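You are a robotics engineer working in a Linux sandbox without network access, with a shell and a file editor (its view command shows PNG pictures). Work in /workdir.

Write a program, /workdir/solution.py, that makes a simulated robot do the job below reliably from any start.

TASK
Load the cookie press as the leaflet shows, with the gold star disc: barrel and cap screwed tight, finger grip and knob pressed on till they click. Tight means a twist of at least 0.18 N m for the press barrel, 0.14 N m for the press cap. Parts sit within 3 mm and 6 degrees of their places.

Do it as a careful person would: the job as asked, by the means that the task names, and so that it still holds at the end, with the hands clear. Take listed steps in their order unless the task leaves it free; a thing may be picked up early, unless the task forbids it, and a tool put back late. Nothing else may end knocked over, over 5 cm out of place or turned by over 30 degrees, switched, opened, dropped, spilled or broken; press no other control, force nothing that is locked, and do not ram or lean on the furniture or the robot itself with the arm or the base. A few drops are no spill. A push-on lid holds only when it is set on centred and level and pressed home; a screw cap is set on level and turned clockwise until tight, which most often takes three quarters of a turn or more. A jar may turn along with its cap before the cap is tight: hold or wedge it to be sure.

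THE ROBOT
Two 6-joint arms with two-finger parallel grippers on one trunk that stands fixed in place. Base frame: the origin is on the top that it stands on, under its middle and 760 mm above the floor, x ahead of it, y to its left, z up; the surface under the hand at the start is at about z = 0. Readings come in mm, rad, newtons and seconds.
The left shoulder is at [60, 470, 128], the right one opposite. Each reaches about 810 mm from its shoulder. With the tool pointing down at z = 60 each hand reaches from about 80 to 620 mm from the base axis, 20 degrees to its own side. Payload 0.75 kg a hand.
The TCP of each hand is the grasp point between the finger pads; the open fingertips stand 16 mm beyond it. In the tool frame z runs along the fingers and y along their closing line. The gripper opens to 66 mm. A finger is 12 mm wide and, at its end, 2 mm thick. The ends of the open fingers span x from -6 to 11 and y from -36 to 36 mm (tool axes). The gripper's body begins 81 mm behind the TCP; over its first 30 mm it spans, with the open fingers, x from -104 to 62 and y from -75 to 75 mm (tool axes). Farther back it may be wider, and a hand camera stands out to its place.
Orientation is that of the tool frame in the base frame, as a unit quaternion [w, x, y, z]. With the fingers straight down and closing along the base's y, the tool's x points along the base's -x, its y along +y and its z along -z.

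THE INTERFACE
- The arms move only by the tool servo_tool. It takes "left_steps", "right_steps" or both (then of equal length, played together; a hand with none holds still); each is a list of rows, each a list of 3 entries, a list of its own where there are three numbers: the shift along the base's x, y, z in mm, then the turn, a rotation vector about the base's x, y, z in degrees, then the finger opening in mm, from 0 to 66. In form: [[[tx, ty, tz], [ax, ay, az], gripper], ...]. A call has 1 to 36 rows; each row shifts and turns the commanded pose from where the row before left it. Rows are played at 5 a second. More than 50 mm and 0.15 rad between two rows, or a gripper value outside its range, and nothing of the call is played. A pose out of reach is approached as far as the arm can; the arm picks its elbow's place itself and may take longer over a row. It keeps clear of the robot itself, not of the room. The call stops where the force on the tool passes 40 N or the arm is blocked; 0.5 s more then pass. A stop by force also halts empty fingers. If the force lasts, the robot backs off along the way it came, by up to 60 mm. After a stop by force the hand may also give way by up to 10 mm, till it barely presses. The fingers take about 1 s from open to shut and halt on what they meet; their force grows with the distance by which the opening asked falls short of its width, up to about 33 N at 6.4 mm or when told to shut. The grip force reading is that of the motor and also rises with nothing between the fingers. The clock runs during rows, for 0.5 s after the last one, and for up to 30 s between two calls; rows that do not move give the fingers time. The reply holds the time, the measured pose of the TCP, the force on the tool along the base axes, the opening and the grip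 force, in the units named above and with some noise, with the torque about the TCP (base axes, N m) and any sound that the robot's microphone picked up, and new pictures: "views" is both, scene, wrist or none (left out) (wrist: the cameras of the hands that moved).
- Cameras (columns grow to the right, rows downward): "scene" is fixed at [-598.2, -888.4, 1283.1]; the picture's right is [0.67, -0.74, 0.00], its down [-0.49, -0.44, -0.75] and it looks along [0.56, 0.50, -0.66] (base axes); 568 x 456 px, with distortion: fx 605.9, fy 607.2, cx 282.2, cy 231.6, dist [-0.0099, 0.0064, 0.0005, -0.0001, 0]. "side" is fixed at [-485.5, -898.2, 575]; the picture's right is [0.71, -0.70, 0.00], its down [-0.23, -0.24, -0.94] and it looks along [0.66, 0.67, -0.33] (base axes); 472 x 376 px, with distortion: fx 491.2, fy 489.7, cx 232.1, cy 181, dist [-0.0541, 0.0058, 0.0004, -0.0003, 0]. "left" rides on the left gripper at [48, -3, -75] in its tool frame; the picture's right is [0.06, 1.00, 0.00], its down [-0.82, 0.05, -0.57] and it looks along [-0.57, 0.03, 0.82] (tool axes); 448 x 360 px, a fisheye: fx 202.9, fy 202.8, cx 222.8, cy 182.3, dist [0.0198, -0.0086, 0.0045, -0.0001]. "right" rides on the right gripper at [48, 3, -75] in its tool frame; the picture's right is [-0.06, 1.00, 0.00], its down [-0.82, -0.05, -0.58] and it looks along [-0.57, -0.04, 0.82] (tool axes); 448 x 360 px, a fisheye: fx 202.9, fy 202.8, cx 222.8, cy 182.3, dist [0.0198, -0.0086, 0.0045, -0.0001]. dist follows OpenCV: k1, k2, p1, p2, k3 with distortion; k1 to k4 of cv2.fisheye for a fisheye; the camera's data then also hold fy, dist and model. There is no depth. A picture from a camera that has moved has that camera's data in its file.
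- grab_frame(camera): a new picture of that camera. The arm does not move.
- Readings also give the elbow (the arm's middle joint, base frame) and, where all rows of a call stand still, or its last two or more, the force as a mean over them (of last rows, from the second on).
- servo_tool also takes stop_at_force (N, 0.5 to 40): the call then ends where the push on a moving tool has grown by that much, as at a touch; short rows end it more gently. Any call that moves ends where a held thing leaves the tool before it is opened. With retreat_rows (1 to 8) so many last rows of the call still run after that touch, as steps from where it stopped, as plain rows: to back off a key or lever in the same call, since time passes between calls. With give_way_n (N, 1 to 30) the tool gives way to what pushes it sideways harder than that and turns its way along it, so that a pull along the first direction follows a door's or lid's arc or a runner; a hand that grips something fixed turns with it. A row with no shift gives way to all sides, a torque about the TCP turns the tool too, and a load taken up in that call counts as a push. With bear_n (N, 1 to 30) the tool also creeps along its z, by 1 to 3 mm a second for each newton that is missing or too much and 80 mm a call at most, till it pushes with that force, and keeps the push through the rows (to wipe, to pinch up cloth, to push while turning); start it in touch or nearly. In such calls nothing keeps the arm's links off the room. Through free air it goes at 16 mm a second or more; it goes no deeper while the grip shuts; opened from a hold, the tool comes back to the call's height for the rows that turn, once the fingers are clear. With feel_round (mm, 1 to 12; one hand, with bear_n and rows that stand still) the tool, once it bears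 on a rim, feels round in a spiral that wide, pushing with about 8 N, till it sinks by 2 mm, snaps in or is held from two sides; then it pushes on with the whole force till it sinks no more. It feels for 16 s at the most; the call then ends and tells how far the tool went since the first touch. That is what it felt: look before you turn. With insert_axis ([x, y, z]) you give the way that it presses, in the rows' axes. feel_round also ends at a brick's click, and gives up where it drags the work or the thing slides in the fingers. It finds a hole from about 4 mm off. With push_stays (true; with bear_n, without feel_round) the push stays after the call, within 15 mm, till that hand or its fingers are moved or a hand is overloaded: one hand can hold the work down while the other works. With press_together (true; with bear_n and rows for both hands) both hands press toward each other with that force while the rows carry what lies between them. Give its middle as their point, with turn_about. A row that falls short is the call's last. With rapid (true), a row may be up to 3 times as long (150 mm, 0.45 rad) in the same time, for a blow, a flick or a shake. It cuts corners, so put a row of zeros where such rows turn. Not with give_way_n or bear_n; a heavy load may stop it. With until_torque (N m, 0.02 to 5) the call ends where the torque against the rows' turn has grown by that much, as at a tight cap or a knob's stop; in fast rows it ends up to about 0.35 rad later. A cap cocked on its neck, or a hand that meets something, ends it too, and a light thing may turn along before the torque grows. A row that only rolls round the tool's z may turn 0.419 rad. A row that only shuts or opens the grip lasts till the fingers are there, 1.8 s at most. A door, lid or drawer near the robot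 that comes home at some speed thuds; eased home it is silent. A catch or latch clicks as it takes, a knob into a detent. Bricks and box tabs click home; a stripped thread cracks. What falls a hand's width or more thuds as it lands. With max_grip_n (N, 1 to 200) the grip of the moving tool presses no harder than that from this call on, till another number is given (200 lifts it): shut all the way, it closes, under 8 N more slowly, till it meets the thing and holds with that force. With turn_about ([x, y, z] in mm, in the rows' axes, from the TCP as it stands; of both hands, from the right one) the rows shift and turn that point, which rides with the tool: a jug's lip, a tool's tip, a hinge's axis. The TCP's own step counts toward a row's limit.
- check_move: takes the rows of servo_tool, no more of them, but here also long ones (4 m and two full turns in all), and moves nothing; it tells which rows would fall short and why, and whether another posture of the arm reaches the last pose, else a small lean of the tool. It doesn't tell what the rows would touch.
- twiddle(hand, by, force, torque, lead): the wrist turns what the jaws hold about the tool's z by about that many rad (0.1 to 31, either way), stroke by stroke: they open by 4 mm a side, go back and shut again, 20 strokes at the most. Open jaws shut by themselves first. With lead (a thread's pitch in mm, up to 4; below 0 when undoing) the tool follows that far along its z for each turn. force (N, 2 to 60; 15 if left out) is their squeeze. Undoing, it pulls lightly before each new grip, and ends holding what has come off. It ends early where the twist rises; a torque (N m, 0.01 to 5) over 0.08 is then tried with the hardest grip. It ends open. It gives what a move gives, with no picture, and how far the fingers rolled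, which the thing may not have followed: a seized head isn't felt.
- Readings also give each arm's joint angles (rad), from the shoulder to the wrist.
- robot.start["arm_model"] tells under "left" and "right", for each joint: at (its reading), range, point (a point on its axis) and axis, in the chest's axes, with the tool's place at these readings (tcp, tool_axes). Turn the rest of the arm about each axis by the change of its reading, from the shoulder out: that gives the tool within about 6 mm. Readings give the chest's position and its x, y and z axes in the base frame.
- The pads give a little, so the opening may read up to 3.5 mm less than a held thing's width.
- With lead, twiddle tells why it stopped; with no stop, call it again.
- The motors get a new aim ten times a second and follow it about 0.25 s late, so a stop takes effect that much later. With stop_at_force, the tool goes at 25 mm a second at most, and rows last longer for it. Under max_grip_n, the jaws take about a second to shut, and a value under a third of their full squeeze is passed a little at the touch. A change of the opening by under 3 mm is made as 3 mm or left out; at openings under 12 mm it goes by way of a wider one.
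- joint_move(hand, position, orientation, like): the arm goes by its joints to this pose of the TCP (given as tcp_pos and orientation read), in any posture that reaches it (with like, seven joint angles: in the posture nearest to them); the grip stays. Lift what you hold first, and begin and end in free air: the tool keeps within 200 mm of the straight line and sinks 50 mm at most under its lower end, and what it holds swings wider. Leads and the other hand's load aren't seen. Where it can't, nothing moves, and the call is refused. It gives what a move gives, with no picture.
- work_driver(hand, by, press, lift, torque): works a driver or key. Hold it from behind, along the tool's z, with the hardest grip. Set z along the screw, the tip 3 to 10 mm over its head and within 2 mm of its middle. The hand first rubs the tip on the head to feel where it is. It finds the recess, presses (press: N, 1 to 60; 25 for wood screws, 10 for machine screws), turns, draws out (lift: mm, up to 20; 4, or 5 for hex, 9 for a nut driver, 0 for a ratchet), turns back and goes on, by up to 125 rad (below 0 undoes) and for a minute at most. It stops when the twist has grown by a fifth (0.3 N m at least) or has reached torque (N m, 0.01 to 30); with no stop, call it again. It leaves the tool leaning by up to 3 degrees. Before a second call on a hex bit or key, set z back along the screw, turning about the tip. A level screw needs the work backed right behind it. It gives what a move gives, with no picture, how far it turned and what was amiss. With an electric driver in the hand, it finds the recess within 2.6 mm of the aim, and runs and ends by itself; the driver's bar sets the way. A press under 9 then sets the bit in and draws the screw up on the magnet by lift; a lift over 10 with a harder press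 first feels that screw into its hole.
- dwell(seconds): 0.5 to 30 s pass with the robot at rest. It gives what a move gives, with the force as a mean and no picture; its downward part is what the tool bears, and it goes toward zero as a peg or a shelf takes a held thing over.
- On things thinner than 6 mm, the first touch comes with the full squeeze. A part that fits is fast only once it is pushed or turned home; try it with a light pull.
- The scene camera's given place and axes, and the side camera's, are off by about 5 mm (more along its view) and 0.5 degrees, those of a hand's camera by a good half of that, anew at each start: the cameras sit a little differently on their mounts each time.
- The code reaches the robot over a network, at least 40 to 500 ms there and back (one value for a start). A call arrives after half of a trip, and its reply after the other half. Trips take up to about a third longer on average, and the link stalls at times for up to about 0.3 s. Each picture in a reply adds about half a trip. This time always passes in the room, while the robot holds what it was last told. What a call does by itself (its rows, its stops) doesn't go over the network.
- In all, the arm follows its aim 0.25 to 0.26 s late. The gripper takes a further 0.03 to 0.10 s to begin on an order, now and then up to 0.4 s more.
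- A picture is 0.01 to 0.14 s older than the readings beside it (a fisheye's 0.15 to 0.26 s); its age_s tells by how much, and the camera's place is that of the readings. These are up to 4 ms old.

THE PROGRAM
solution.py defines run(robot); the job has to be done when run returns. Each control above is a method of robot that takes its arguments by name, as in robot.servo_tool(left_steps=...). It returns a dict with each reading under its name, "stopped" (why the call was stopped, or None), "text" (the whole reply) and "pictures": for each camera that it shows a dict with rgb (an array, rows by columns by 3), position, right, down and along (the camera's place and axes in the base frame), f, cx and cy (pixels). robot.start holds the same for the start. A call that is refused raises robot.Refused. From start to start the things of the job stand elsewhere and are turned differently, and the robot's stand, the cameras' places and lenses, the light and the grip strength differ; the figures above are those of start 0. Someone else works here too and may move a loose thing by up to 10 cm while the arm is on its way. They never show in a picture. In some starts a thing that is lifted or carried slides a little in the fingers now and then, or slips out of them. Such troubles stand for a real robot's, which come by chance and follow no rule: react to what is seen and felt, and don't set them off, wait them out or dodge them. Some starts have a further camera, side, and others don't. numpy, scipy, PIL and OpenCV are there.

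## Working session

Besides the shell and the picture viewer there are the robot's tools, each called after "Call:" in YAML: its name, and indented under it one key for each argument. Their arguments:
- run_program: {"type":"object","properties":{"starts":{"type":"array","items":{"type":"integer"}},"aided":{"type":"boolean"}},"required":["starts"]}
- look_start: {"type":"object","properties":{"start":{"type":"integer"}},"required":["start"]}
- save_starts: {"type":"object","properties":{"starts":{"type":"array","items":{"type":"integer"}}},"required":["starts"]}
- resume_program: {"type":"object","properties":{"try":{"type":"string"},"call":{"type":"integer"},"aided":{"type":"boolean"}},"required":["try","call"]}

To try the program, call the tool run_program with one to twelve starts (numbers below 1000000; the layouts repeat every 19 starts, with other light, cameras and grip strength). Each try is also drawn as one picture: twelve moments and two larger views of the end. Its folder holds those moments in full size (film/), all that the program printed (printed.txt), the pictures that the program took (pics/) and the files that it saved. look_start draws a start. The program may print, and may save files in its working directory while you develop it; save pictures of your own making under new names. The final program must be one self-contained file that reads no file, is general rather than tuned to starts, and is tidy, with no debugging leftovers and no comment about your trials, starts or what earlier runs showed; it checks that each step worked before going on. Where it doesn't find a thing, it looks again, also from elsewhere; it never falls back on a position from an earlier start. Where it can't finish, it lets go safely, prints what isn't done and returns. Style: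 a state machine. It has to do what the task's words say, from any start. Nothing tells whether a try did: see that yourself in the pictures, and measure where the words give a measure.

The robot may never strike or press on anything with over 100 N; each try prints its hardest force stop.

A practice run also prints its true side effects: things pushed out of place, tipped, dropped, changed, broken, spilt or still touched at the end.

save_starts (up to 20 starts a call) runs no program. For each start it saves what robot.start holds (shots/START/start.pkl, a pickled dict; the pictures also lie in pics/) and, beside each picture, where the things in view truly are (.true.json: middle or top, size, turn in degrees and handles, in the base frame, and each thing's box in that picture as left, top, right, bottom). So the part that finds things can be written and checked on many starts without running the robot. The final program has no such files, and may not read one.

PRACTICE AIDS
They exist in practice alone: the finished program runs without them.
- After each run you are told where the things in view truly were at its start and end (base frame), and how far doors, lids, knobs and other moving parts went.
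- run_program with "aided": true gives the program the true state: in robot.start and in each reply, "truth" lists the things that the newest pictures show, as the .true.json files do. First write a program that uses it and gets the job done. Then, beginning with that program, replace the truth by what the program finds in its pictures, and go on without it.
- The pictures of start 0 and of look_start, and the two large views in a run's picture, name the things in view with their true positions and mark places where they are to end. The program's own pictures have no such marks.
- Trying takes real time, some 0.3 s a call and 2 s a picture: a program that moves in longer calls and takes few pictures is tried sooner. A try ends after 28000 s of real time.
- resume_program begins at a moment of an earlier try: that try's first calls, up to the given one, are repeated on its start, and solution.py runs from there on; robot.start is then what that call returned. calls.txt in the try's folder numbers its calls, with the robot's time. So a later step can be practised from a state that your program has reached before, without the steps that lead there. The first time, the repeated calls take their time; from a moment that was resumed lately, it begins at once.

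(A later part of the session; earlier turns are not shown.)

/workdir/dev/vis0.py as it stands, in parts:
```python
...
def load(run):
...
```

```bash
cd /workdir; cat src/h_job.py; cat dev/hook.py dev/e10.py
```

```text
# ---------------------------------------------------------------- the job

State = Enum("State", "BEGIN SURVEY PLAN PICK CARRY DROP SCREW PRESS CHECK RECOVER END")

# An opening on the way home: a height on the held part has to pass a height on another thing's axis.
Gate = namedtuple("Gate", "thing height lead depth")

# One picture of the leaflet. The part is pinched at the height hold, where it is so wide, and ends at
# the height seat on what takes it.
Step = namedtuple("Step", "part onto seat hold width squeeze leans gates ending torque deep_hold", defaults=(0, 0))


ROD_HOLD = np.array([2.0, 0.0, 3.0])


def leaflet(w):
    upright, leaning = (0, 10), (0, 10, 20, 30, 40)
    return [
        Step(w.star, w.foot, 12, 2, 49, 20, leaning[:3], [Gate(w.foot, 27, 0, np.inf)], State.DROP),
        Step(w.barrel, w.foot, 14, 58, 50, 200, (0,), [Gate(w.foot, 27, 0, 2.5)], State.SCREW, 0.18, 34),
        Step(w.dough, w.barrel, 0, 60, 38, 6, upright, [Gate(w.barrel, 115, 0, np.inf)], State.DROP),
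        Step(w.plunger, w.barrel, 78, 70, 9.4, 200, leaning, [Gate(w.barrel, 115, 0, 34)], State.DROP),
        Step(w.cap, w.barrel, 103, 23, 21.7, 200, leaning[:4],
             [Gate(w.plunger, 107.7, 15, 30), Gate(w.barrel, 115, 0, 2.5)], State.SCREW, 0.14, 23),
        Step(w.grip, w.cap, 16, 7, 32, 200, leaning[:3],
             [Gate(w.plunger, 107.7, 0, 15), Gate(w.cap, 28, 0, 1.5)], State.PRESS),
        Step(w.knob, w.plunger, 96, 23, 35, 200, leaning, [Gate(w.plunger, 107.7, 0, 1.5)], State.PRESS),
    ]


class Job:
    """The state machine: each state's method does its work and returns the next state."""
    PARKING = {"left": pose([190, 280, 280], tool_axes(-45 * DEG)), "right": pose([240, -300, 230], tool_axes(0))}

    def __init__(self, robot):
        self.link, belief = Link(robot), Belief()
        self.left, self.right = self.link.arms = [Arm(self.link, side, belief) for side in ("left", "right")]
        self.world = World(self.link, belief)
        self.planner = Planner(self.world)
        self.steps = leaflet(self.world)
        self.arm, self.pick_axes, self.site = self.left, None, None
        self.home, self.troubles = None, 0

    @property
    def step(self):
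        return self.steps[0]

    def run(self, state=State.BEGIN):
        while state is not State.END:
            try:
                state = getattr(self, state.name.lower())()
            except Trouble as trouble:
                print(trouble)
                self.troubles += 1
                state = State.RECOVER if self.troubles < 4 else State.END

    # -- states

    def begin(self):
        start = self.left.pose
        self.left.glide(shifted(start, UP * max(0, 370 - start[2, 3])))
        self.right.glide(self.PARKING["right"])
        self.left.glide(pose([200, 250, 370], tool_axes(0)))
        return State.SURVEY

    def survey(self):
        raise NotImplementedError

    def plan(self):
        if not self.steps:
            return State.END
        step, planner = self.step, self.planner
        stack = [part for part in self.world.parts if part.known and np.linalg.norm((part.place - step.onto.place)[:2]) < 10]
        first, last = step.gates[0], step.gates[-1]
        low = apply(last.thing.pose, UP * (last.height - last.lead + max(step.hold - last.depth, 0)))
        rise = apply(first.thing.pose, UP * (first.height + step.hold + 20))[2] - low[2]
        yaws = np.arange(0, 360, 12) * DEG
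        pick_yaws = yaws if isinstance(step.part.shape, Lathe) else (
            heading(step.part.pose[:3, 0]) + np.array([-15, 0, 15, 165, 180, 195]) * DEG)
        offers = []
        for lean in np.array(step.leans) * DEG:
            picking, pick = planner.best_pose(self.left, apply(step.part.pose, UP * step.hold), lean, 50, pick_yaws, [step.part])
            if picking < np.inf:
                placing, site = planner.best_pose(self.left, low, lean, rise, yaws, stack,
                                                  2.7 * (step.ending is State.SCREW and lean == 0))
                offers.append((picking + placing + (lean / (15 * DEG)) ** 2, pick, site))
        _, pick, self.site = min(offers, key=lambda offer: offer[0])
        self.pick_axes = pick[:3, :3]
        return State.PICK

    def pick(self):
        step, arm, part = self.step, self.arm, self.step.part

        def over(height):
            return pose(apply(part.pose, UP * step.hold) + UP * height, self.pick_axes) @ pose(-PINCH)

        top = part.shape.height - step.hold + 5
        self.travel(over(top + 40))
        part.loosen(spread(3, 0, 0))
        self.look()
        arm.glide(over(top + 8), 80)
        self.look()
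        self.sink(over, PINCH, 0.0, 7.0)
        self.look()
        self.home = part.place
        self.take()
        self.look()
        arm.glide(shifted(arm.pose, UP * 30), 80)
        self.watch_load()
        return State.CARRY

    def carry(self):
        step = self.step
        first = step.gates[0]
        self.travel(self.through(first, first.lead + 30))
        self.world.foot.loosen(spread(2, 0, 0))
        self.watch_load()
        if step.part is self.world.knob:
            self.brace()
        for gate in step.gates:
            self.thread(gate)
        return step.ending

    def drop(self):
        self.let_go()
        return State.CHECK

    def screw(self):
        step, arm, gate = self.step, self.arm, self.step.gates[-1]
        self.sink(lambda height: self.through(gate, height), self.lead_point(gate), -20, 1.5)
        self.look()
        for stroke in range(7):
            if stroke or tilt(arm.pose) < np.pi - 4 * DEG:
                self.take_again()
            tight = self.turn_stroke()
            self.ease_off()
            if tight:
                self.let_go()
                return State.CHECK
        raise Trouble(f"the {step.part.name} doesn't come tight")

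    def press(self):
        arm, gate = self.arm, self.step.gates[-1]
        point = self.lead_point(gate)
        self.link.heard = ""
        self.sink(lambda height: self.through(gate, height), point, -14, 1.5)
        pushing, pulling = arm.pose, self.right.pose
        for force in np.arange(8, 35, 3):
            if "snap" in self.link.heard or arm.miss(pushing, point)[2] > 11:
                break
            if self.bracing:
                self.right.lean_on([pulling] * 2, ROD_HOLD, -force)
            arm.lean_on([pushing] * 2, point, force)
        if self.bracing:
            for share in (0.5, 0):
                arm.lean_on([pushing] * 2, point, force * share)
                self.right.lean_on([pulling] * 2, ROD_HOLD, -force * share)
            self.free_rod()
            arm.glide(self.through(gate, self.step.seat - gate.height + 1), 40)
        else:
            self.ease_off()
        self.let_go()
        return State.CHECK

    def brace(self):
        """Hold the rod with the other hand, so that the push on the knob doesn't crush the dough."""
        right, plunger = self.right, self.world.plunger
        now = self.left.angles
        self.left.angles = self.left.posture(self.through(self.step.gates[0], -12))
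        offers = [hand_at(apply(plunger.pose, UP * 72), yaw * DEG, lean * DEG) @ pose(PINCH - ROD_HOLD)
                  for yaw in range(30, 160, 8) for lean in (52, 60, 68)]
        goal = min(offers, key=lambda goal: self.planner.side_cost(right, goal))
        self.left.angles = now

        def before(distance):
            back = -unit(goal[:3, 2] * [1, 1, 0]) * distance
            return pose(apply(plunger.pose, UP * 72) + back, goal[:3, :3]) @ pose(-ROD_HOLD)

        right.opening = 40.0
        self.travel(before(80), right)
        for distance in (30, 0):
            self.look(right)
            right.glide(before(distance), 60)
        self.look(right)
        for _ in range(3):
            right.creep(before(0), ROD_HOLD)
        right.grip(0, 200)
        plunger.put(plunger.pose, spread(1, 1, 0.5), right)
        right.glide(shifted(right.pose, UP * 6), 30)
        self.look()

    @property
    def bracing(self):
        return self.world.plunger.carrier is self.right

    def free_rod(self):
        right, world = self.right, self.world
        right.grip(40)
        world.plunger.put(world.barrel.pose @ pose(UP * 78), spread(0.8, 1, 1), world.barrel)
        right.glide(shifted(right.pose, -unit(right.pose[:3, 2] * [1, 1, 0]) * 80), 80)
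        self.travel(self.PARKING["right"], right)

    def check(self):
        self.arm.glide(shifted(self.arm.pose, UP * 20))
        self.world.foot.loosen(spread(2, 0, 0))
        self.look()
        self.steps.pop(0)
        self.troubles = 0
        return State.PLAN

    def recover(self):
        arm = self.arm
        if arm.held is not None and arm.width > 3:
            self.put_down()
        arm.held = None
        arm.grip(66)
        arm.glide(shifted(arm.pose, UP * max(0, 200 - arm.pose[2, 3])))
        return State.SURVEY

    # -- what the states are made of

    def look(self, arm=None):
        arm = arm or self.arm
        return self.world.absorb(self.link.picture(arm.side), arm)

    def watch_load(self):
        """Make sure that the part is still in the fingers, about where they took it."""
        arm, part = self.arm, self.arm.held
        if arm.width < self.step.width - 6:
            arm.held = part.base = part.carrier = None
            raise Trouble(f"the {part.name} fell out of the fingers")
        part.loosen(spread(0.4, 0.7, 0.25))
        self.look()
        if apply(inverse(part.relative), PINCH)[2] > self.step.hold + 12:
            raise Trouble(f"the {part.name} slid in the fingers")

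    def travel(self, goal, arm=None, watchful=True):
        arm = arm or self.arm
        watchful = watchful and arm.held is not None
        for stop in self.planner.route(arm, goal, 70 if watchful else np.inf):
            if abs(difference(stop, arm.pose) / np.repeat([6, 0.05], 3)).max() > 1:
                arm.glide(stop)
                if watchful:
                    self.watch_load()

    def put_down(self):
        """Stand the held part on the board: on the spot if it touches it, else where it came from."""
        arm, part = self.arm, self.arm.held
        if part.place[2] > BOARD_TOP + 6:
            point = part.relative[:3, 3]
            axes = turn(np.cross(pose(axes=self.pick_axes)[:3, :3] @ part.relative[:3, 2], UP)) @ self.pick_axes

            def over(height):
                return pose(self.home + UP * height - axes @ point, axes)

            self.travel(over(15), watchful=False)
            self.sink(over, point, -6, 2.0, 3.0)
        arm.grip(66)
        arm.held = None
        part.put(pose(np.r_[part.place[:2], part.rest], turn(UP * heading(part.pose[:3, 0]))),
                 spread(3, 0.1, 0.05, 5 * isinstance(part.shape, Prism)))

    def lead_point(self, gate):
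        return apply(self.arm.held.relative, UP * gate.lead)

    def through(self, gate, above):
        """The tool's pose that has the held part upright and so high over the gate."""
        axes = turn(np.cross((self.site @ self.arm.held.relative)[:3, 2], UP)) @ self.site[:3, :3]
        return pose(apply(gate.thing.pose, UP * gate.height) + UP * above - axes @ self.lead_point(gate), axes)

    def sink(self, over, point, end, stride, wander=1.0):
        """Feel the way down the line over(height), keeping to it. Returns whether something is in the way."""
        arm, level, stalled = self.arm, 3.0, 0.0
        for _ in range(150):
            miss = arm.miss(over(0), point)
            height = -miss[2]
            if height < end + 0.6:
                return False
            step = min(stride, height - end) * (1.0 if np.hypot(*miss[:2]) < wander else 0.2)
            arm.creep(over(height - step), point)
            sunk = height + arm.miss(over(0), point)[2]
            stalled = max(0.0, stalled + step - 2 * sunk)
            if arm.push > level + 3 or stalled > 12:
                return True
            if sunk > 0.7 * step:
                level = max(level, (level + arm.push) / 2)
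                arm.weigh()
        return True

    def thread(self, gate):
        """Lower the held part through a gate; where it lands on the rim, lift it and try again."""
        arm = self.arm

        def over(height):
            return self.through(gate, height)

        for _ in range(8):
            point = self.lead_point(gate)
            if -arm.miss(over(0), point)[2] > 22:
                arm.glide(over(16), 60)
            self.look()
            end = -gate.depth if gate.depth < np.inf else 2.2 - ((FINGERTIP - point) @ over(0)[2, :3]).min()
            self.sink(over, point, max(end, 0.0) + 4, 3.0, 1.5)
            self.look()
            point = self.lead_point(gate)
            if not self.sink(over, point, max(end, -4.0), 1.3, 0.6):
                self.sink(over, point, end, 4.0, 1.5)
                return
            arm.glide(over(max(end, 0.0) + 12), 40)
            self.world.foot.loosen(spread(1.5, 0, 0))
            arm.held.loosen(spread(0.5, 0.5, 1))
        raise Trouble(f"the {arm.held.name} doesn't go onto the {gate.thing.name}")

    def turn_stroke(self):
        """Turn the held part clockwise as far as the wrist goes. Returns whether it came tight.

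        The foot stands loose, so the hand presses it on the board, the harder the more it has to twist.
        """
        arm, start, needed = self.arm, self.arm.pose, self.step.torque
        point = apply(arm.held.relative, UP * apply(inverse(arm.held.relative), PINCH)[2])
        centre, turned, force, twists_felt = apply(start, point), 0.0, 10.0, [0.0] * 8
        tight = False
        while arm.angles[5] > -2.6 and not tight:
            rows = int(np.clip((arm.angles[5] + 2.7) / 0.12, 1, 5 if force == 10 else 1))
            angles = turned + 0.12 * np.arange(1, rows + 1)
            level = shifted(start, UP * (apply(arm.pose, point) - centre)[2])
            arm.lean_on([turned_about(centre, -UP * angle) @ level for angle in angles], point, force)
            turned, twists_felt = angles[-1], twists_felt[1:] + [arm.twist]
            tight = min(twists_felt[-2:]) > needed + 0.12 or (min(twists_felt) > needed and np.mean(twists_felt) > needed + 0.07)
            force = force + np.clip(27 - arm.push, -4, 4) if arm.twist > 0.13 else force - 4
            force = np.clip(force, 10, 30)
        return tight

    def ease_off(self):
        """Stop pressing and lift a hair, so that the fingers drag nothing along when they open."""
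        arm, goal = self.arm, shifted(self.arm.pose, UP * 2.5)
        arm.lean_on([arm.pose] * 2, PINCH, 1)
        for _ in range(6):
            if arm.miss(goal, PINCH)[2] > 1:
                arm.creep(shifted(arm.pose, UP * 1.5), PINCH)
        arm.weigh()

    def take_again(self):
        """Open the fingers, wind the wrist back round the part and take hold again, straight from above."""
        step, arm, part = self.step, self.arm, self.step.part
        self.release(66)
        self.world.foot.loosen(spread(2, 0, 0))
        self.look()
        place = apply(part.pose, UP * step.hold)
        arm.glide(hand_at(place, heading(-arm.pose[:3, 0])), 60)
        yaws = heading(-arm.pose[:3, 0]) + np.linspace(0, 2.7 - arm.angles[5], 45)
        path = [arm.angles]
        for yaw in yaws[1:]:
            path.append(arm.solve(hand_at(place, yaw), path[-1]))
        arm.follow(path[1:])
        self.look()
        place = apply(part.pose, UP * step.deep_hold)
        self.sink(lambda height: hand_at(place + UP * height, yaws[-1]), PINCH, 0.0, 7.0, 2.0)
        arm.creep(hand_at(place, yaws[-1]), PINCH)
        self.take()

    def take(self):
        step, arm, part = self.step, self.arm, self.step.part
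        arm.grip(0, step.squeeze)
        if abs(arm.width - step.width) > 4:
            raise Trouble(f"the fingers missed the {part.name}")
        relative = inverse(arm.pose) @ part.pose
        relative[1, 3] -= apply(relative, UP * step.hold)[1]
        part.put(arm.pose @ relative, spread(0.7, 0.7, 0.5, 3 * isinstance(part.shape, Prism)), arm)
        arm.held = part

    def release(self, opening):
        step, arm = self.step, self.arm
        axes = turn(UP * heading((inverse(step.onto.pose) @ step.part.pose)[:3, 0]))
        arm.grip(opening)
        arm.held = None
        step.part.put(step.onto.pose @ pose(UP * step.seat, axes), spread(0.8, 2.5, 1.5, 3 * isinstance(step.part.shape, Prism)), step.onto)

    def let_go(self):
        step, arm = self.step, self.arm
        self.release(min(66, step.width + 25))
        arm.glide(shifted(arm.pose, UP * (step.part.shape.height - step.hold + 12)), 60)
        arm.opening = 66.0


def run(robot):
    Job(robot).run()


# ---- development only
import pickle as _pickle, os as _os, time as _time, traceback as _tb
np.set_printoptions(suppress=True, linewidth=200, precision=2)
class Logged:
    def __init__(s, robot, first=0):
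        s._r = robot; s.start = robot.start; s.Refused = robot.Refused; s.log = [('start', {}, robot.start)]; s.first = first
    def __getattr__(s, name):
        def call(**k):
            r = getattr(s._r, name)(**k); s.log.append((name, k, r))
            for t in r.get('truth', []):
                if t['name'] in NAMES: TRUE[NAMES[t['name']]] = t
            return r
        return call
    def save(s): _pickle.dump(s.log, open('log.pkl', 'wb'))
    @property
    def n(s): return len(s.log) - 1 + s.first
class _P(_pickle.Pickler):
    def persistent_id(s, o):
        if isinstance(o, type) and globals().get(o.__name__) is o: return ('g', o.__name__)
        if isinstance(o, Logged): return ('robot',)
        if isinstance(o, State): return ('state', o.name)
        if isinstance(o, (Lathe, Prism)): return ('g', [k for k, v in globals().items() if v is o][0])
class _U(_pickle.Unpickler):
    def persistent_load(s, p): return s.robot if p[0] == 'robot' else State[p[1]] if p[0] == 'state' else globals()[p[1]]
OUT = None
def note(*a): print(*a, file=OUT, flush=True)
NAMES={'baking board':'board','cookie press foot':'foot','star disc':'star','clover disc':'clover','press barrel':'barrel','dough log':'dough','press plunger':'plunger','press cap':'cap','finger grip':'grip','plunger knob':'knob'}
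TRUE = {}
def put_truth(w, T, sig=3):
    b=T['board']; B=pose([b['centre'][0],b['centre'][1],0],turn(UP*b['yaw']*DEG)); M=w.board.pose
    if abs(wrapped(difference(M,B)[5]))>2: B=B@pose(axes=turn(UP*np.pi))
    for k,t in T.items():
        if k!='board': th=getattr(w,k); th.put(M@inverse(B)@pose([t['centre'][0],t['centre'][1],th.rest],turn(UP*t['yaw']*DEG)),spread(sig,.1,.05,2*(k=='grip')))
def fmt(v, n=1): return '[' + ' '.join('%.*f' % (n, x) for x in v) + ']'
JOB = None
def _key(t): return [k for k in NAMES.values() if getattr(JOB.world, k) is t][0]
def _show(t, ag={}):
    s = '%s %s t%.1f a%.2f' % (_key(t), fmt(t.place), tilt(t.pose)/DEG, ag.get(t, -1)); T = TRUE.get(_key(t))
    return s + (' (true %s y%d t%d)' % (fmt(np.r_[T['centre'][:2], T['foot_top_z'][0]], 0), T['yaw'], T['tilt']) if T else '')
def state_note(arm, tag, *a):
    r = JOB.link.reading
    extra = {k: v for k, v in r.items() if not k.startswith(('left', 'right', 'chest', 'stops so')) and k not in ('text', 'time', 'truth', 'pictures', 'stopped')}
    lines = [l for l in r['text'].split('\n') if not l.startswith(('left', 'right', 'chest', 'time', 'stop'))]
    note(JOB.link.robot.n, arm.side[0], tag, *a, 'F', fmt(arm.reading('ft_force')), 'Tz %.2f w %.1f' % (arm.twist, arm.width), r['stopped'] or '', extra or '', lines or '')
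def after(cls, name, f):
    old = getattr(cls, name)
    def new(s, *a, **k):
        r = old(s, *a, **k); f(s, r, *a, **k); return r
    setattr(cls, name, new)
def overlay(w,p,arm,s=2):
    p.mask_fingers(arm.camera_in_tool,arm.width); rgb=(255*(p.rgb[...,::-1]/255.)**.8)
    im=cv2.resize(rgb.astype('u1'),None,fx=s,fy=s,interpolation=cv2.INTER_CUBIC); C=inverse(arm.camera)
    pts=[w.outline(t,p,arm)[:,:3] for t in [w.board]+w.parts if t.known]+[apply(arm.pose,finger_outline(sd,arm.width)[:,:3]) for sd in(-1,1)]
    for u in p.project(apply(C,np.vstack(pts))): cv2.circle(im,tuple(np.round(((u+.5)*s-.5)*16).astype(int)),14,(0,255,0),-1,cv2.LINE_AA,4)
    return im
def _absorbed(w, ag, picture, arm, *a, **k):
    _os.makedirs('ov', exist_ok=True); cv2.imwrite('ov/%d.jpg' % JOB.link.robot.n, overlay(w, picture, arm))
    things = [JOB.step.part] + ([JOB.step.gates[-1].thing] if JOB.step.part.carrier is not None else []) if JOB.steps else []
    note(JOB.link.robot.n, 'look', *[_show(t, ag) for t in things if t.known], *['LOW %s %.2f' % (_key(t), v) for t, v in ag.items() if v < .35 and t not in (-1, 1)],
         'rel ' + fmt(np.r_[arm.held.relative[:3, 3], arm.held.relative[:2, 2] / DEG]) if arm.held else '')
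def instrument(cls):
    after(World, 'absorb', _absorbed)
    after(Picture, '__init__', lambda s, r, data: setattr(s, 'rgb', data['rgb']))
    after(Arm, 'creep', lambda s, r, goal, point: state_note(s, '  creep', 'z %.1f' % apply(s.pose, point)[2], fmt(s.miss(goal, point))))
    after(Arm, 'glide', lambda s, r, goal, *a: state_note(s, '  glide', fmt(s.pose[:3, 3], 0), fmt(s.miss(goal, PINCH)), 'yaw %.0f lean %.0f' % (heading(-goal[:3, 0])/DEG, 180-tilt(goal)/DEG)))
    after(Arm, 'grip', lambda s, r, *a: state_note(s, '  grip', *a, 'force %.1f' % s.reading('gripper_force')))
    after(Arm, 'lean_on', lambda s, r, goals, point, force: state_note(s, '  lean %.0f' % force, 'q6 %.2f z %.1f' % (s.angles[5], apply(s.pose, point)[2]), fmt(s.miss(goals[-1], point)), 'tilt %.1f' % (tilt(s.pose, goals[-1])/DEG)))
    for st in State:
        if hasattr(cls, st.name.lower()):
            def wrap(f, st=st):
                def g(s):
                    n = s.link.robot.n
                    note('==', st.name, s.step.part.name if s.steps else '', 't %.0f call %d cpu %.0f' % (s.link.reading['time'], n, _time.process_time()))
                    _os.makedirs('ck', exist_ok=True)
                    with open('ck/%d_%s.pkl' % (n, st.name), 'wb') as o: _P(o).dump((s, st, TRUE))
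                    return f(s)
                return g
            setattr(cls, st.name.lower(), wrap(getattr(cls, st.name.lower())))
def dev_run(cls, robot, resume=None):
    global JOB, OUT
    OUT = open('dbg.txt', 'w')
    if not getattr(cls, '_inst', 0): instrument(cls); cls._inst = 1
    robot = Logged(robot, int(resume.split('/')[1].split('_')[0]) if resume else 0)
    try:
        if resume:
            u = _U(open('/workdir/runs/%s/ck/%s.pkl' % tuple(resume.split('/')), 'rb')); u.robot = robot
            JOB, state, T = u.load(); TRUE.update(T); JOB.steps = leaflet(JOB.world)[7-len(JOB.steps):]
            JOB.run(state)
        else:
            JOB = cls(robot); JOB.run()
    except Exception:
        note(_tb.format_exc()); print(_tb.format_exc()[-400:])
    finally:
        robot.save()
class Dev(Job):
    def survey(self):
        L, w = self.left, self.world
        if w.board.known:
            self.travel(pose([210, 130, 320], tool_axes(0))); self.link.picture('left')
            for k, t in TRUE.items():
                th = getattr(w, k)
                if k != 'board' and th.carrier is None and t['tilt'] < 5: th.put(pose([t['centre'][0], t['centre'][1], t['foot_top_z'][0]], turn(UP*t['yaw']*DEG)), spread(5, .1, .05, 3*(k == 'grip')))
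            self.look(); return State.PLAN
        L.glide(pose([210, 130, 320], tool_axes(0)))
        pic = self.link.picture('left'); anchor(w, pic, L); put_truth(w, TRUE, 5); w.absorb(pic, L)
        L.glide(pose([260, 40, 240], tool_axes(0))); self.look()
        return State.PLAN
    def brace(self):
        R = self.right; R.glide(pose([230, -200, 230], tool_axes(60*DEG)))
        note('anchor', anchor(self.world, self.link.picture('right'), R)); self.look(R); Job.brace(self)
def run(robot):
    dev_run(Dev, robot, RESUME)
```

```bash
cd /workdir; cat dev/lib.py dev/t11.py dev/sub.py dev/dbg.sh dev/crop.py dev/pics.py; ls runs; ls runs/006_start1; df -h . | tail -1; cat dev/e5.py dev/e6.py
```

```text
import glob, pickle, sys
sys.path.insert(0, '/workdir')
exec(''.join(open(f).read() for f in sorted(glob.glob('/workdir/src/*.py'))))
np.set_printoptions(suppress=True, linewidth=220, precision=2)
def getlog(run): return pickle.load(open(f'/workdir/runs/{run}/log.pkl', 'rb'))
class Stub:
    def __init__(s, start): s.start = start
def plot(panels, out, w=1600, h=170):
    ims=[]
    for ys in panels:
        im=np.full((h,w,3),255,'u1'); lo=min(np.min(y) for y in ys); hi=max(np.max(y) for y in ys)+1e-9
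        for y,c in zip(ys,[(200,0,0),(0,0,220),(0,150,0),(0,0,0)]):
            P=np.c_[np.linspace(50,w-5,len(y)),h-6-(np.array(y)-lo)/(hi-lo)*(h-12)].astype('i4'); cv2.polylines(im,[P],False,c,1,cv2.LINE_AA)
            for p in P: cv2.circle(im,tuple(p),2,c,-1)
        cv2.putText(im,'%.3g'%hi,(0,12),0,.45,(0,0,0)); cv2.putText(im,'%.3g'%lo,(0,h-4),0,.45,(0,0,0)); im[-1]=128; ims.append(im)
    cv2.imwrite(out,np.vstack(ims))
NAMES={'baking board':'board','cookie press foot':'foot','star disc':'star','clover disc':'clover','press barrel':'barrel','dough log':'dough','press plunger':'plunger','press cap':'cap','finger grip':'grip','plunger knob':'knob'}
def truthof(log):
    T={}
    for n,k,r in log:
        for t in r.get('truth',[]):
            if t['name'] in NAMES: T.setdefault(NAMES[t['name']],t)
    return T
def setup(log):
    link=Link(Stub(log[0][2])); b=Belief(); link.arms=[Arm(link,s,b) for s in('left','right')]; return link,World(link,b)
def pictures(log,link):
    for n,k,r in log[1:]:
        if 'left_tcp_pos' in r:
            link.reading=r
            for a in link.arms: a.update()
        if n=='grab_frame':
            d=r['pictures'][k['camera']]; p=Picture(d); p.rgb=d['rgb']; yield p,link.arms[k['camera']=='right']
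def overlay(w,p,arm,s=2):
    p.mask_fingers(arm.camera_in_tool,arm.width); rgb=(255*(p.rgb[...,::-1]/255.)**.8); rgb[~p.clear]=rgb[~p.clear]*.7+[60,0,0]
    im=cv2.resize(rgb.astype('u1'),None,fx=s,fy=s,interpolation=cv2.INTER_CUBIC); C=inverse(arm.camera)
    pts=[w.outline(t,p,arm)[:,:3] for t in [w.board]+w.parts if t.known]+[apply(arm.pose,finger_outline(sd,arm.width)[:,:3]) for sd in(-1,1)]
    for u in p.project(apply(C,np.vstack(pts))): cv2.circle(im,tuple(np.round(((u+.5)*s-.5)*16).astype(int)),12,(0,255,0),-1,cv2.LINE_AA,4)
    return im
from mont import mont
def put_truth(w,T,sig=3):
    b=T['board']; B=pose([b['centre'][0],b['centre'][1],0],turn(UP*b['yaw']*DEG)); M=w.board.pose
    if abs(wrapped(difference(M,B)[5]))>2: B=B@pose(axes=turn(UP*np.pi))
    for k,t in T.items():
        if k!='board': th=getattr(w,k); th.put(M@inverse(B)@pose([t['centre'][0],t['centre'][1],th.rest],turn(UP*t['yaw']*DEG)),spread(sig,.1,.05,2*(k=='grip')))
def joint_log(log, side='left'):
    link,w=setup(log); a=link.arms[side=='right']; cmd=a.chain(a.angles)[0]; aim=a.angles.copy(); out=[]
    for i,(n,k,r) in enumerate(log):
        if n!='servo_tool': continue
        link.reading=r; a.update()
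        if side+'_steps' not in k: continue
        for sh,tu,g in k[side+'_steps']:
            cmd=pose(cmd[:3,3]+sh,turn(np.array(tu)*DEG)@cmd[:3,:3]); aim=a.solve(cmd,aim,a.chain)
        J=a.jacobian(a.angles); J[:3]/=1000
        tau=J.T@np.r_[r[side+'_ft_force'],r[side+'_wrist_torque']]
        out.append((i,aim.copy(),a.angles.copy(),tau,len(k[side+'_steps'])))
    return out
exec(open('/workdir/dev/hook.py').read())
Dev = Job
def load_ck(run, name):
    u=_U(open(f'/workdir/runs/{run}/ck/{name}.pkl','rb')); u.robot=None; return u.load()
def first_call(run):
    s=open(f'/workdir/runs/{run}/solution.py').read().rsplit('RESUME = ',1)[1].strip()
    return 0 if s=='None' else int(s.split('/')[1].split('_')[0])
def rgb_of(log,i): return list(log[i][2]['pictures'].values())[0]['rgb']
from lib import *
import time
for s in range(1,13):
    log=getlog(f'006_start{s}'); link,w=setup(log); T=truthof(log); out=[]; t0=time.time()
    for i,(p,arm) in enumerate(pictures(log,link)):
        if i==0: anchor(w,p,arm); put_truth(w,T,5)
        if i==3: out.append('anchor %s'%anchor(w,p,arm)); 
        ag=w.absorb(p,arm)
        if i==3: out.append('f %.2f %.2f b %.2f'%(ag[-1],ag[1],ag[w.board]))
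        keep=(w.belief.mean.copy(),w.belief.cov.copy(),[t.base for t in w.parts]); true={t:t.place for t in w.parts}
        for t in w.parts: t.base=None
        S=Search(w,p,arm)
        for t in w.parts:
            c=[(sc,np.linalg.norm(wh[:3,3]-true[t])) for sc,wh in S.candidates(t)]
            good=max([sc for sc,d in c if d<14],default=0); bad=max([sc for sc,d in c if d>=14],default=0)
            if bad>.35 and bad>good-.15: out.append('%d:%s %.2f/%.2f'%(i,t.name,good,bad))
        f=S.find(w.parts)
        for t in w.parts:
            if t in f and np.linalg.norm(t.place-true[t])>12: out.append('WRONG %d:%s %.0f'%(i,t.name,np.linalg.norm(t.place-true[t])))
            if t not in f and i==0: out.append('miss %d:%s'%(i,t.name))
        w.belief.mean,w.belief.cov=keep[:2]
        for t,b in zip(w.parts,keep[2]): t.base=b
    print(s,'%.0fs'%(time.time()-t0),*out,sep='; ')
ims=[]
for s,j in((4,3),(1,0)):
    log=getlog(f'006_start{s}'); link,w=setup(log); T=truthof(log)
    for i,(p,arm) in enumerate(pictures(log,link)):
        if i==0: anchor(w,p,arm); put_truth(w,T,5)
        if i==3: anchor(w,p,arm)
        w.absorb(p,arm)
        if i==j: ims.append(overlay(w,p,arm,2)); print(w.belief.mean[arm.mount_error])
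mont(ims,2,'v/a.png')
def sub(f,*pairs):
    f='/workdir/'+f; s=open(f).read()
    for a,b in zip(pairs[::2],pairs[1::2]):
        assert a in s,(f,a); s=s.replace(a,b)
    open(f,'w').write(s)
def between(f,a,b,new):
    f='/workdir/'+f; s=open(f).read(); i=s.index(a); j=s.index(b,i) if b else len(s)
    open(f,'w').write(s[:i]+new+s[j:])
#!/bin/bash
# dbg.sh run from to [all]
awk -v a=$2 -v b=$3 '{n=$1+0; if ($1=="==") n=$(NF-2)+0; if (n>0) m=n} m>=a && m<=b' /workdir/runs/$1*/dbg.txt | (if [ -z "$4" ]; then grep -v creep; else cat; fi) | sed 's/  */ /g; s/\.0 / /g; s/ a-1.00//; s/ l / /' | cut -c1-200
# crop.py run cols x0 y0 w h zoom calls...   (overlay crops; coordinates in camera pixels)
import sys,glob,cv2,numpy as np
run=glob.glob('/workdir/runs/'+sys.argv[1]+'*')[0]; cols,x,y,w,h=map(int,sys.argv[2:7]); z=float(sys.argv[7]); ims=[]
for c in sys.argv[8:]:
    im=cv2.imread(f'{run}/ov/{c}.jpg')[2*y:2*(y+h),2*x:2*(x+w)]; im=cv2.resize(im,None,fx=z/2,fy=z/2,interpolation=cv2.INTER_CUBIC if z>2 else cv2.INTER_AREA); cv2.putText(im,c,(3,16),0,.6,(0,255,255)); ims.append(im)
ims+=[0*ims[0]]*(-len(ims)%cols)
cv2.imwrite('/workdir/v/a.png',np.vstack([np.hstack(ims[i:i+cols]) for i in range(0,len(ims),cols)]))
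# pics.py run cols scale calls...
from lib import *
import os as _os
run=sys.argv[1]; cols=int(sys.argv[2]); s=float(sys.argv[3]); ims=[]
for c in sys.argv[4:]:
    f=f'/workdir/runs/{run}/ov/{c}.jpg'
    if _os.path.exists(f): im=cv2.imread(f)
    else: im=(255*(rgb_of(getlog(run),int(c.rstrip('r'))-first_call(run))[...,::-1]/255.)**.8).astype('u1')
    im=cv2.resize(im,(int(448*s),int(360*s)),interpolation=cv2.INTER_AREA if im.shape[1]>448*s else cv2.INTER_CUBIC); cv2.putText(im,c,(3,16),0,.6,(0,255,255)); ims.append(im)
ims+=[0*ims[0]]*(-len(ims)%cols)
cv2.imwrite('/workdir/v/a.png',np.vstack([np.hstack(ims[i:i+cols]) for i in range(0,len(ims),cols)]))
002_start0
003_start0
004_start0
005_start0
006_start1
006_start10
006_start11
006_start12
006_start2
006_start3
006_start4
006_start5
006_start6
006_start7
006_start8
006_start9
007_start7
008_start3
009_start3
010_start3
011_start3
012_start3
013_start3
014_start3
015_start3
016_start3
017_start1
018_start1
calls.txt
film.png
log.pkl
printed.txt
solution.py
/dev/vda        252G  1.9G   80G   3% /
def run(robot):
    robot = Logged(robot)
    try:
        link = Link(robot); belief = Belief()
        L, R = link.arms = [Arm(link, s, belief) for s in ('left', 'right')]
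        def go(a, p, yaw, lean=0, pic=True, fine=False):
            g = pose(p, tool_axes(yaw * DEG, lean * DEG)); a.glide(g)
            e = [difference(g, a.pose)]
            if fine:
                n = len(robot.log); a.settle(g); e.append(difference(g, a.pose)); print(a.side, 'err', *[np.r_[v[:3], v[3:] / DEG].round(1) for v in e], len(robot.log) - n)
            if pic: link.picture(a.side)
        p = L.pose; L.glide(shifted(p, [0, 0, max(0, 370 - p[2, 3])]))
        go(R, [240, -300, 230], 0, pic=False)
        go(L, [200, 250, 370], 0, pic=False)
        go(L, [210, 130, 320], 0)
        go(L, [260, 40, 240], 0, fine=True)
        go(L, [240, 170, 230], -35, fine=True)
        go(L, [190, 280, 280], -45, pic=False)
        go(R, [240, -80, 230], 0)
        go(R, [230, -90, 200], 60, 15, fine=True)
        print((L.lag_rising * 1000).round(), (L.lag_falling * 1000).round(), (R.lag_rising * 1000).round(), (R.lag_falling * 1000).round())
    finally:
        robot.save()
def run(robot):
    robot = Logged(robot)
    try:
        link = Link(robot); belief = Belief()
        L, R = link.arms = [Arm(link, s, belief) for s in ('left', 'right')]
        p = L.pose; L.glide(shifted(p, [0, 0, max(0, 370 - p[2, 3])]))
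        R.glide(pose([240, -300, 230], tool_axes(0)))
        L.glide(pose([200, 250, 370], tool_axes(0)))
        L.glide(pose([210, 60, 180], tool_axes(-60 * DEG)))
        q0 = L.angles - L.lag; cur = np.zeros(6); out = []
        def to(v, n, rests=1):
            nonlocal cur
            L.play([L.chain(q0 + (cur + (v - cur) * (k + 1) / n) / 1000)[0] for k in range(n)], rests=rests); cur = np.array(v, float)
            out.append(np.r_[n, cur, (L.angles - q0) * 1000, np.array(L.reading('joint angles'))[L.JOINTS], L.reading('tcp_pos'), L.reading('orientation')])
        A = np.array([10, 24, 22, 14, 14, 14.])
        to(A, 8)
        for s in np.r_[np.linspace(1, -1, 21)[1:], np.linspace(-1, 1, 21)[1:]]: to(A * s, 2)
        for n in (1, 3, 10):
            for s in (-1, 1, -1, 1): to(A * s, n); to(A * s, 1)
        for j in range(5):
            for s in np.r_[np.linspace(1, -1, 9)[1:], np.linspace(-1, 1, 9)[1:]]:
                v = A.copy(); v[j] *= s; to(v, 2)
        np.save('out.npy', out)
    finally:
        robot.save()
```

View /workdir/start0/pics/000_scene.png

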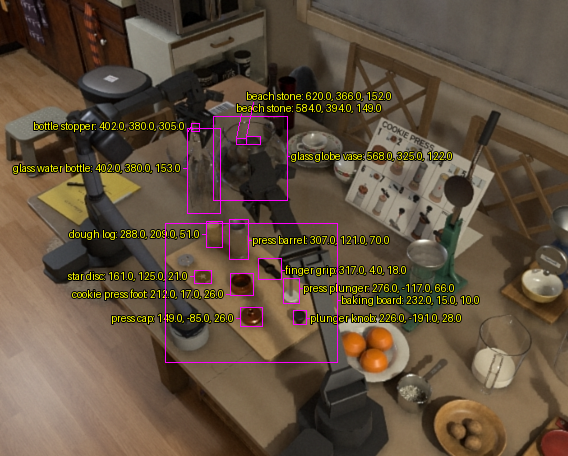

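```bash
cd /workdir; ls shots | head -30 | tr '\n' ' '; cat truth.py | head -30; python3 - <<'E'
import json,glob
NAMES={'baking board':'board','cookie press foot':'foot','star disc':'star','clover disc':'clover','press barrel':'barrel','dough log':'dough','press plunger':'plunger','press cap':'cap','finger grip':'grip','plunger knob':'knob'}
import os
for s in range(19):
    T={}
    for f in glob.glob(f'shots/{s}/**/*.true.json',recursive=True):
        d=json.load(open(f))
        for t in (d if isinstance(d,list) else d.get('things',[])):
            if t['name'] in NAMES: T.setdefault(NAMES[t['name']],t)
    if not T: print(s,'none'); continue
    print(s,' '.join('%s %d,%d'%(k[:4],*T[k]['centre'][:2]) for k in NAMES.values() if k in T),'yaw',T.get('board',{}).get('yaw'))
E
```

```text
0 1 10 11 12 13 14 15 16 17 18 2 3 4 5 6 7 8 9 import json,glob
def truth(s):
    T={}
    for f in glob.glob(f'shots/{s}/pics/*.true.json'):
        for t in json.load(open(f))['things']:
            T.setdefault(t['name'],t)
    return T
0 boar 232,15 foot 212,17 star 161,125 barr 307,121 doug 288,209 plun 276,-117 cap 149,-85 grip 317,4 knob 226,-191 yaw -97.0
1 foot 211,62 star 130,149 barr 270,188 doug 227,267 plun 310,-48 cap 180,-55 grip 314,79 knob 284,-134 yaw None
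2 foot 221,48 star 148,143 barr 292,168 doug 256,251 plun 309,-71 cap 179,-66 grip 325,55 knob 275,-154 yaw None
3 foot 188,47 star 116,141 barr 259,168 doug 222,250 plun 278,-72 cap 147,-67 grip 293,55 knob 244,-155 yaw None
4 foot 202,104 star 136,203 barr 281,220 doug 250,305 plun 283,-20 cap 153,-7 grip 307,105 knob 244,-101 yaw None
5 boar 242,32 foot 222,36 star 176,146 clov 192,234 barr 321,135 doug 307,224 plun 279,-101 cap 154,-64 grip 326,17 knob 225,-173 yaw -100.0
6 foot 222,95 star 147,188 barr 290,218 doug 251,299 plun 315,-21 cap 184,-19 grip 327,106 knob 283,-104 yaw None
7 boar 229,8 foot 209,10 star 155,117 clov 165,206 barr 301,115 doug 281,203 plun 274,-123 cap 147,-94 grip 313,-2 knob 226,-198 yaw -96.0
8 foot 188,112 star 105,198 barr 245,240 doug 199,318 plun 290,5 cap 160,-5 grip 291,132 knob 266,-82 yaw None
9 foot 223,71 star 161,173 barr 306,184 doug 279,270 plun 300,-56 cap 170,-37 grip 328,68 knob 258,-135 yaw None
10 foot 180,79 star 115,179 barr 260,194 doug 230,279 plun 260,-46 cap 130,-31 grip 285,79 knob 220,-126 yaw None
11 foot 190,114 star 129,217 barr 275,225 doug 249,311 plun 263,-15 cap 134,6 grip 294,109 knob 220,-93 yaw None
12 boar 220,80 foot 200,79 star 129,175 barr 273,198 doug 238,281 plun 287,-41 cap 157,-34 grip 305,85 knob 252,-124 yaw -87.0
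13 foot 212,99 star 137,191 clov 128,281 barr 280,221 doug 241,303 plun 304,-18 cap 173,-16 grip 316,109 knob 272,-101 yaw None
14 foot 179,99 star 116,200 barr 262,212 doug 233,298 plun 257,-28 cap 127,-10 grip 284,97 knob 215,-107 yaw None
15 foot 240,93 star 192,202 barr 338,194 doug 322,282 plun 299,-43 cap 173,-8 grip 344,76 knob 247,-116 yaw None
16 foot 250,108 star 197,215 clov 207,304 barr 343,214 doug 322,301 plun 316,-25 cap 188,4 grip 355,97 knob 267,-100 yaw None
17 foot 190,40 star 109,127 barr 249,167 doug 205,245 plun 290,-70 cap 160,-77 grip 293,58 knob 265,-155 yaw None
18 foot 198,115 star 128,212 barr 272,234 doug 238,318 plun 284,-6 cap 153,3 grip 303,121 knob 248,-87 yaw None
```

```bash
cd /workdir/dev; time python3 t11.py 2>&1 | tail -20
```

```text
1; 7s; 0:barrel 0.36/0.39; miss 0:barrel; anchor True; f 1.00 0.97 b 1.00; 3:dough 0.00/0.40
2; 6s; anchor True; f 0.95 0.79 b 0.99; 3:finger grip 0.18/0.40; 4:dough 0.47/0.36
3; 6s; miss 0:barrel; anchor True; f 0.97 0.97 b 0.98; 3:dough 0.00/0.37
4; 6s; miss 0:barrel; anchor True; f 0.89 0.97 b 1.00; WRONG 4:dough 14
5; 6s; anchor True; f 0.97 0.97 b 0.96
6; 6s; miss 0:barrel; anchor True; f 0.95 1.00 b 1.00
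7; 6s; miss 0:barrel; miss 0:knob; 2:barrel 0.33/0.36; anchor True; f 0.97 0.95 b 1.00
8; 6s; 0:barrel 0.24/0.39; miss 0:barrel; anchor True; f 0.95 1.00 b 1.00
9; 6s; miss 0:dough; anchor True; f 0.92 0.87 b 0.99; 3:dough 0.35/0.44; WRONG 3:dough 19
10; 6s; 0:barrel 0.43/0.38; anchor True; f 0.95 1.00 b 0.97; WRONG 3:dough 12
11; 5s; miss 0:barrel; anchor True; f 0.95 1.00 b 1.00; 4:dough 0.45/0.38; WRONG 4:dough 13
12; 6s; anchor True; f 1.00 1.00 b 1.00
[ 2.87  2.49  9.4  -0.   -0.    0.  ]
[-2.08  0.76  1.9   0.01  0.   -0.  ]
real	1m15.530s
user	1m40.835s
sys	0m1.580s
```

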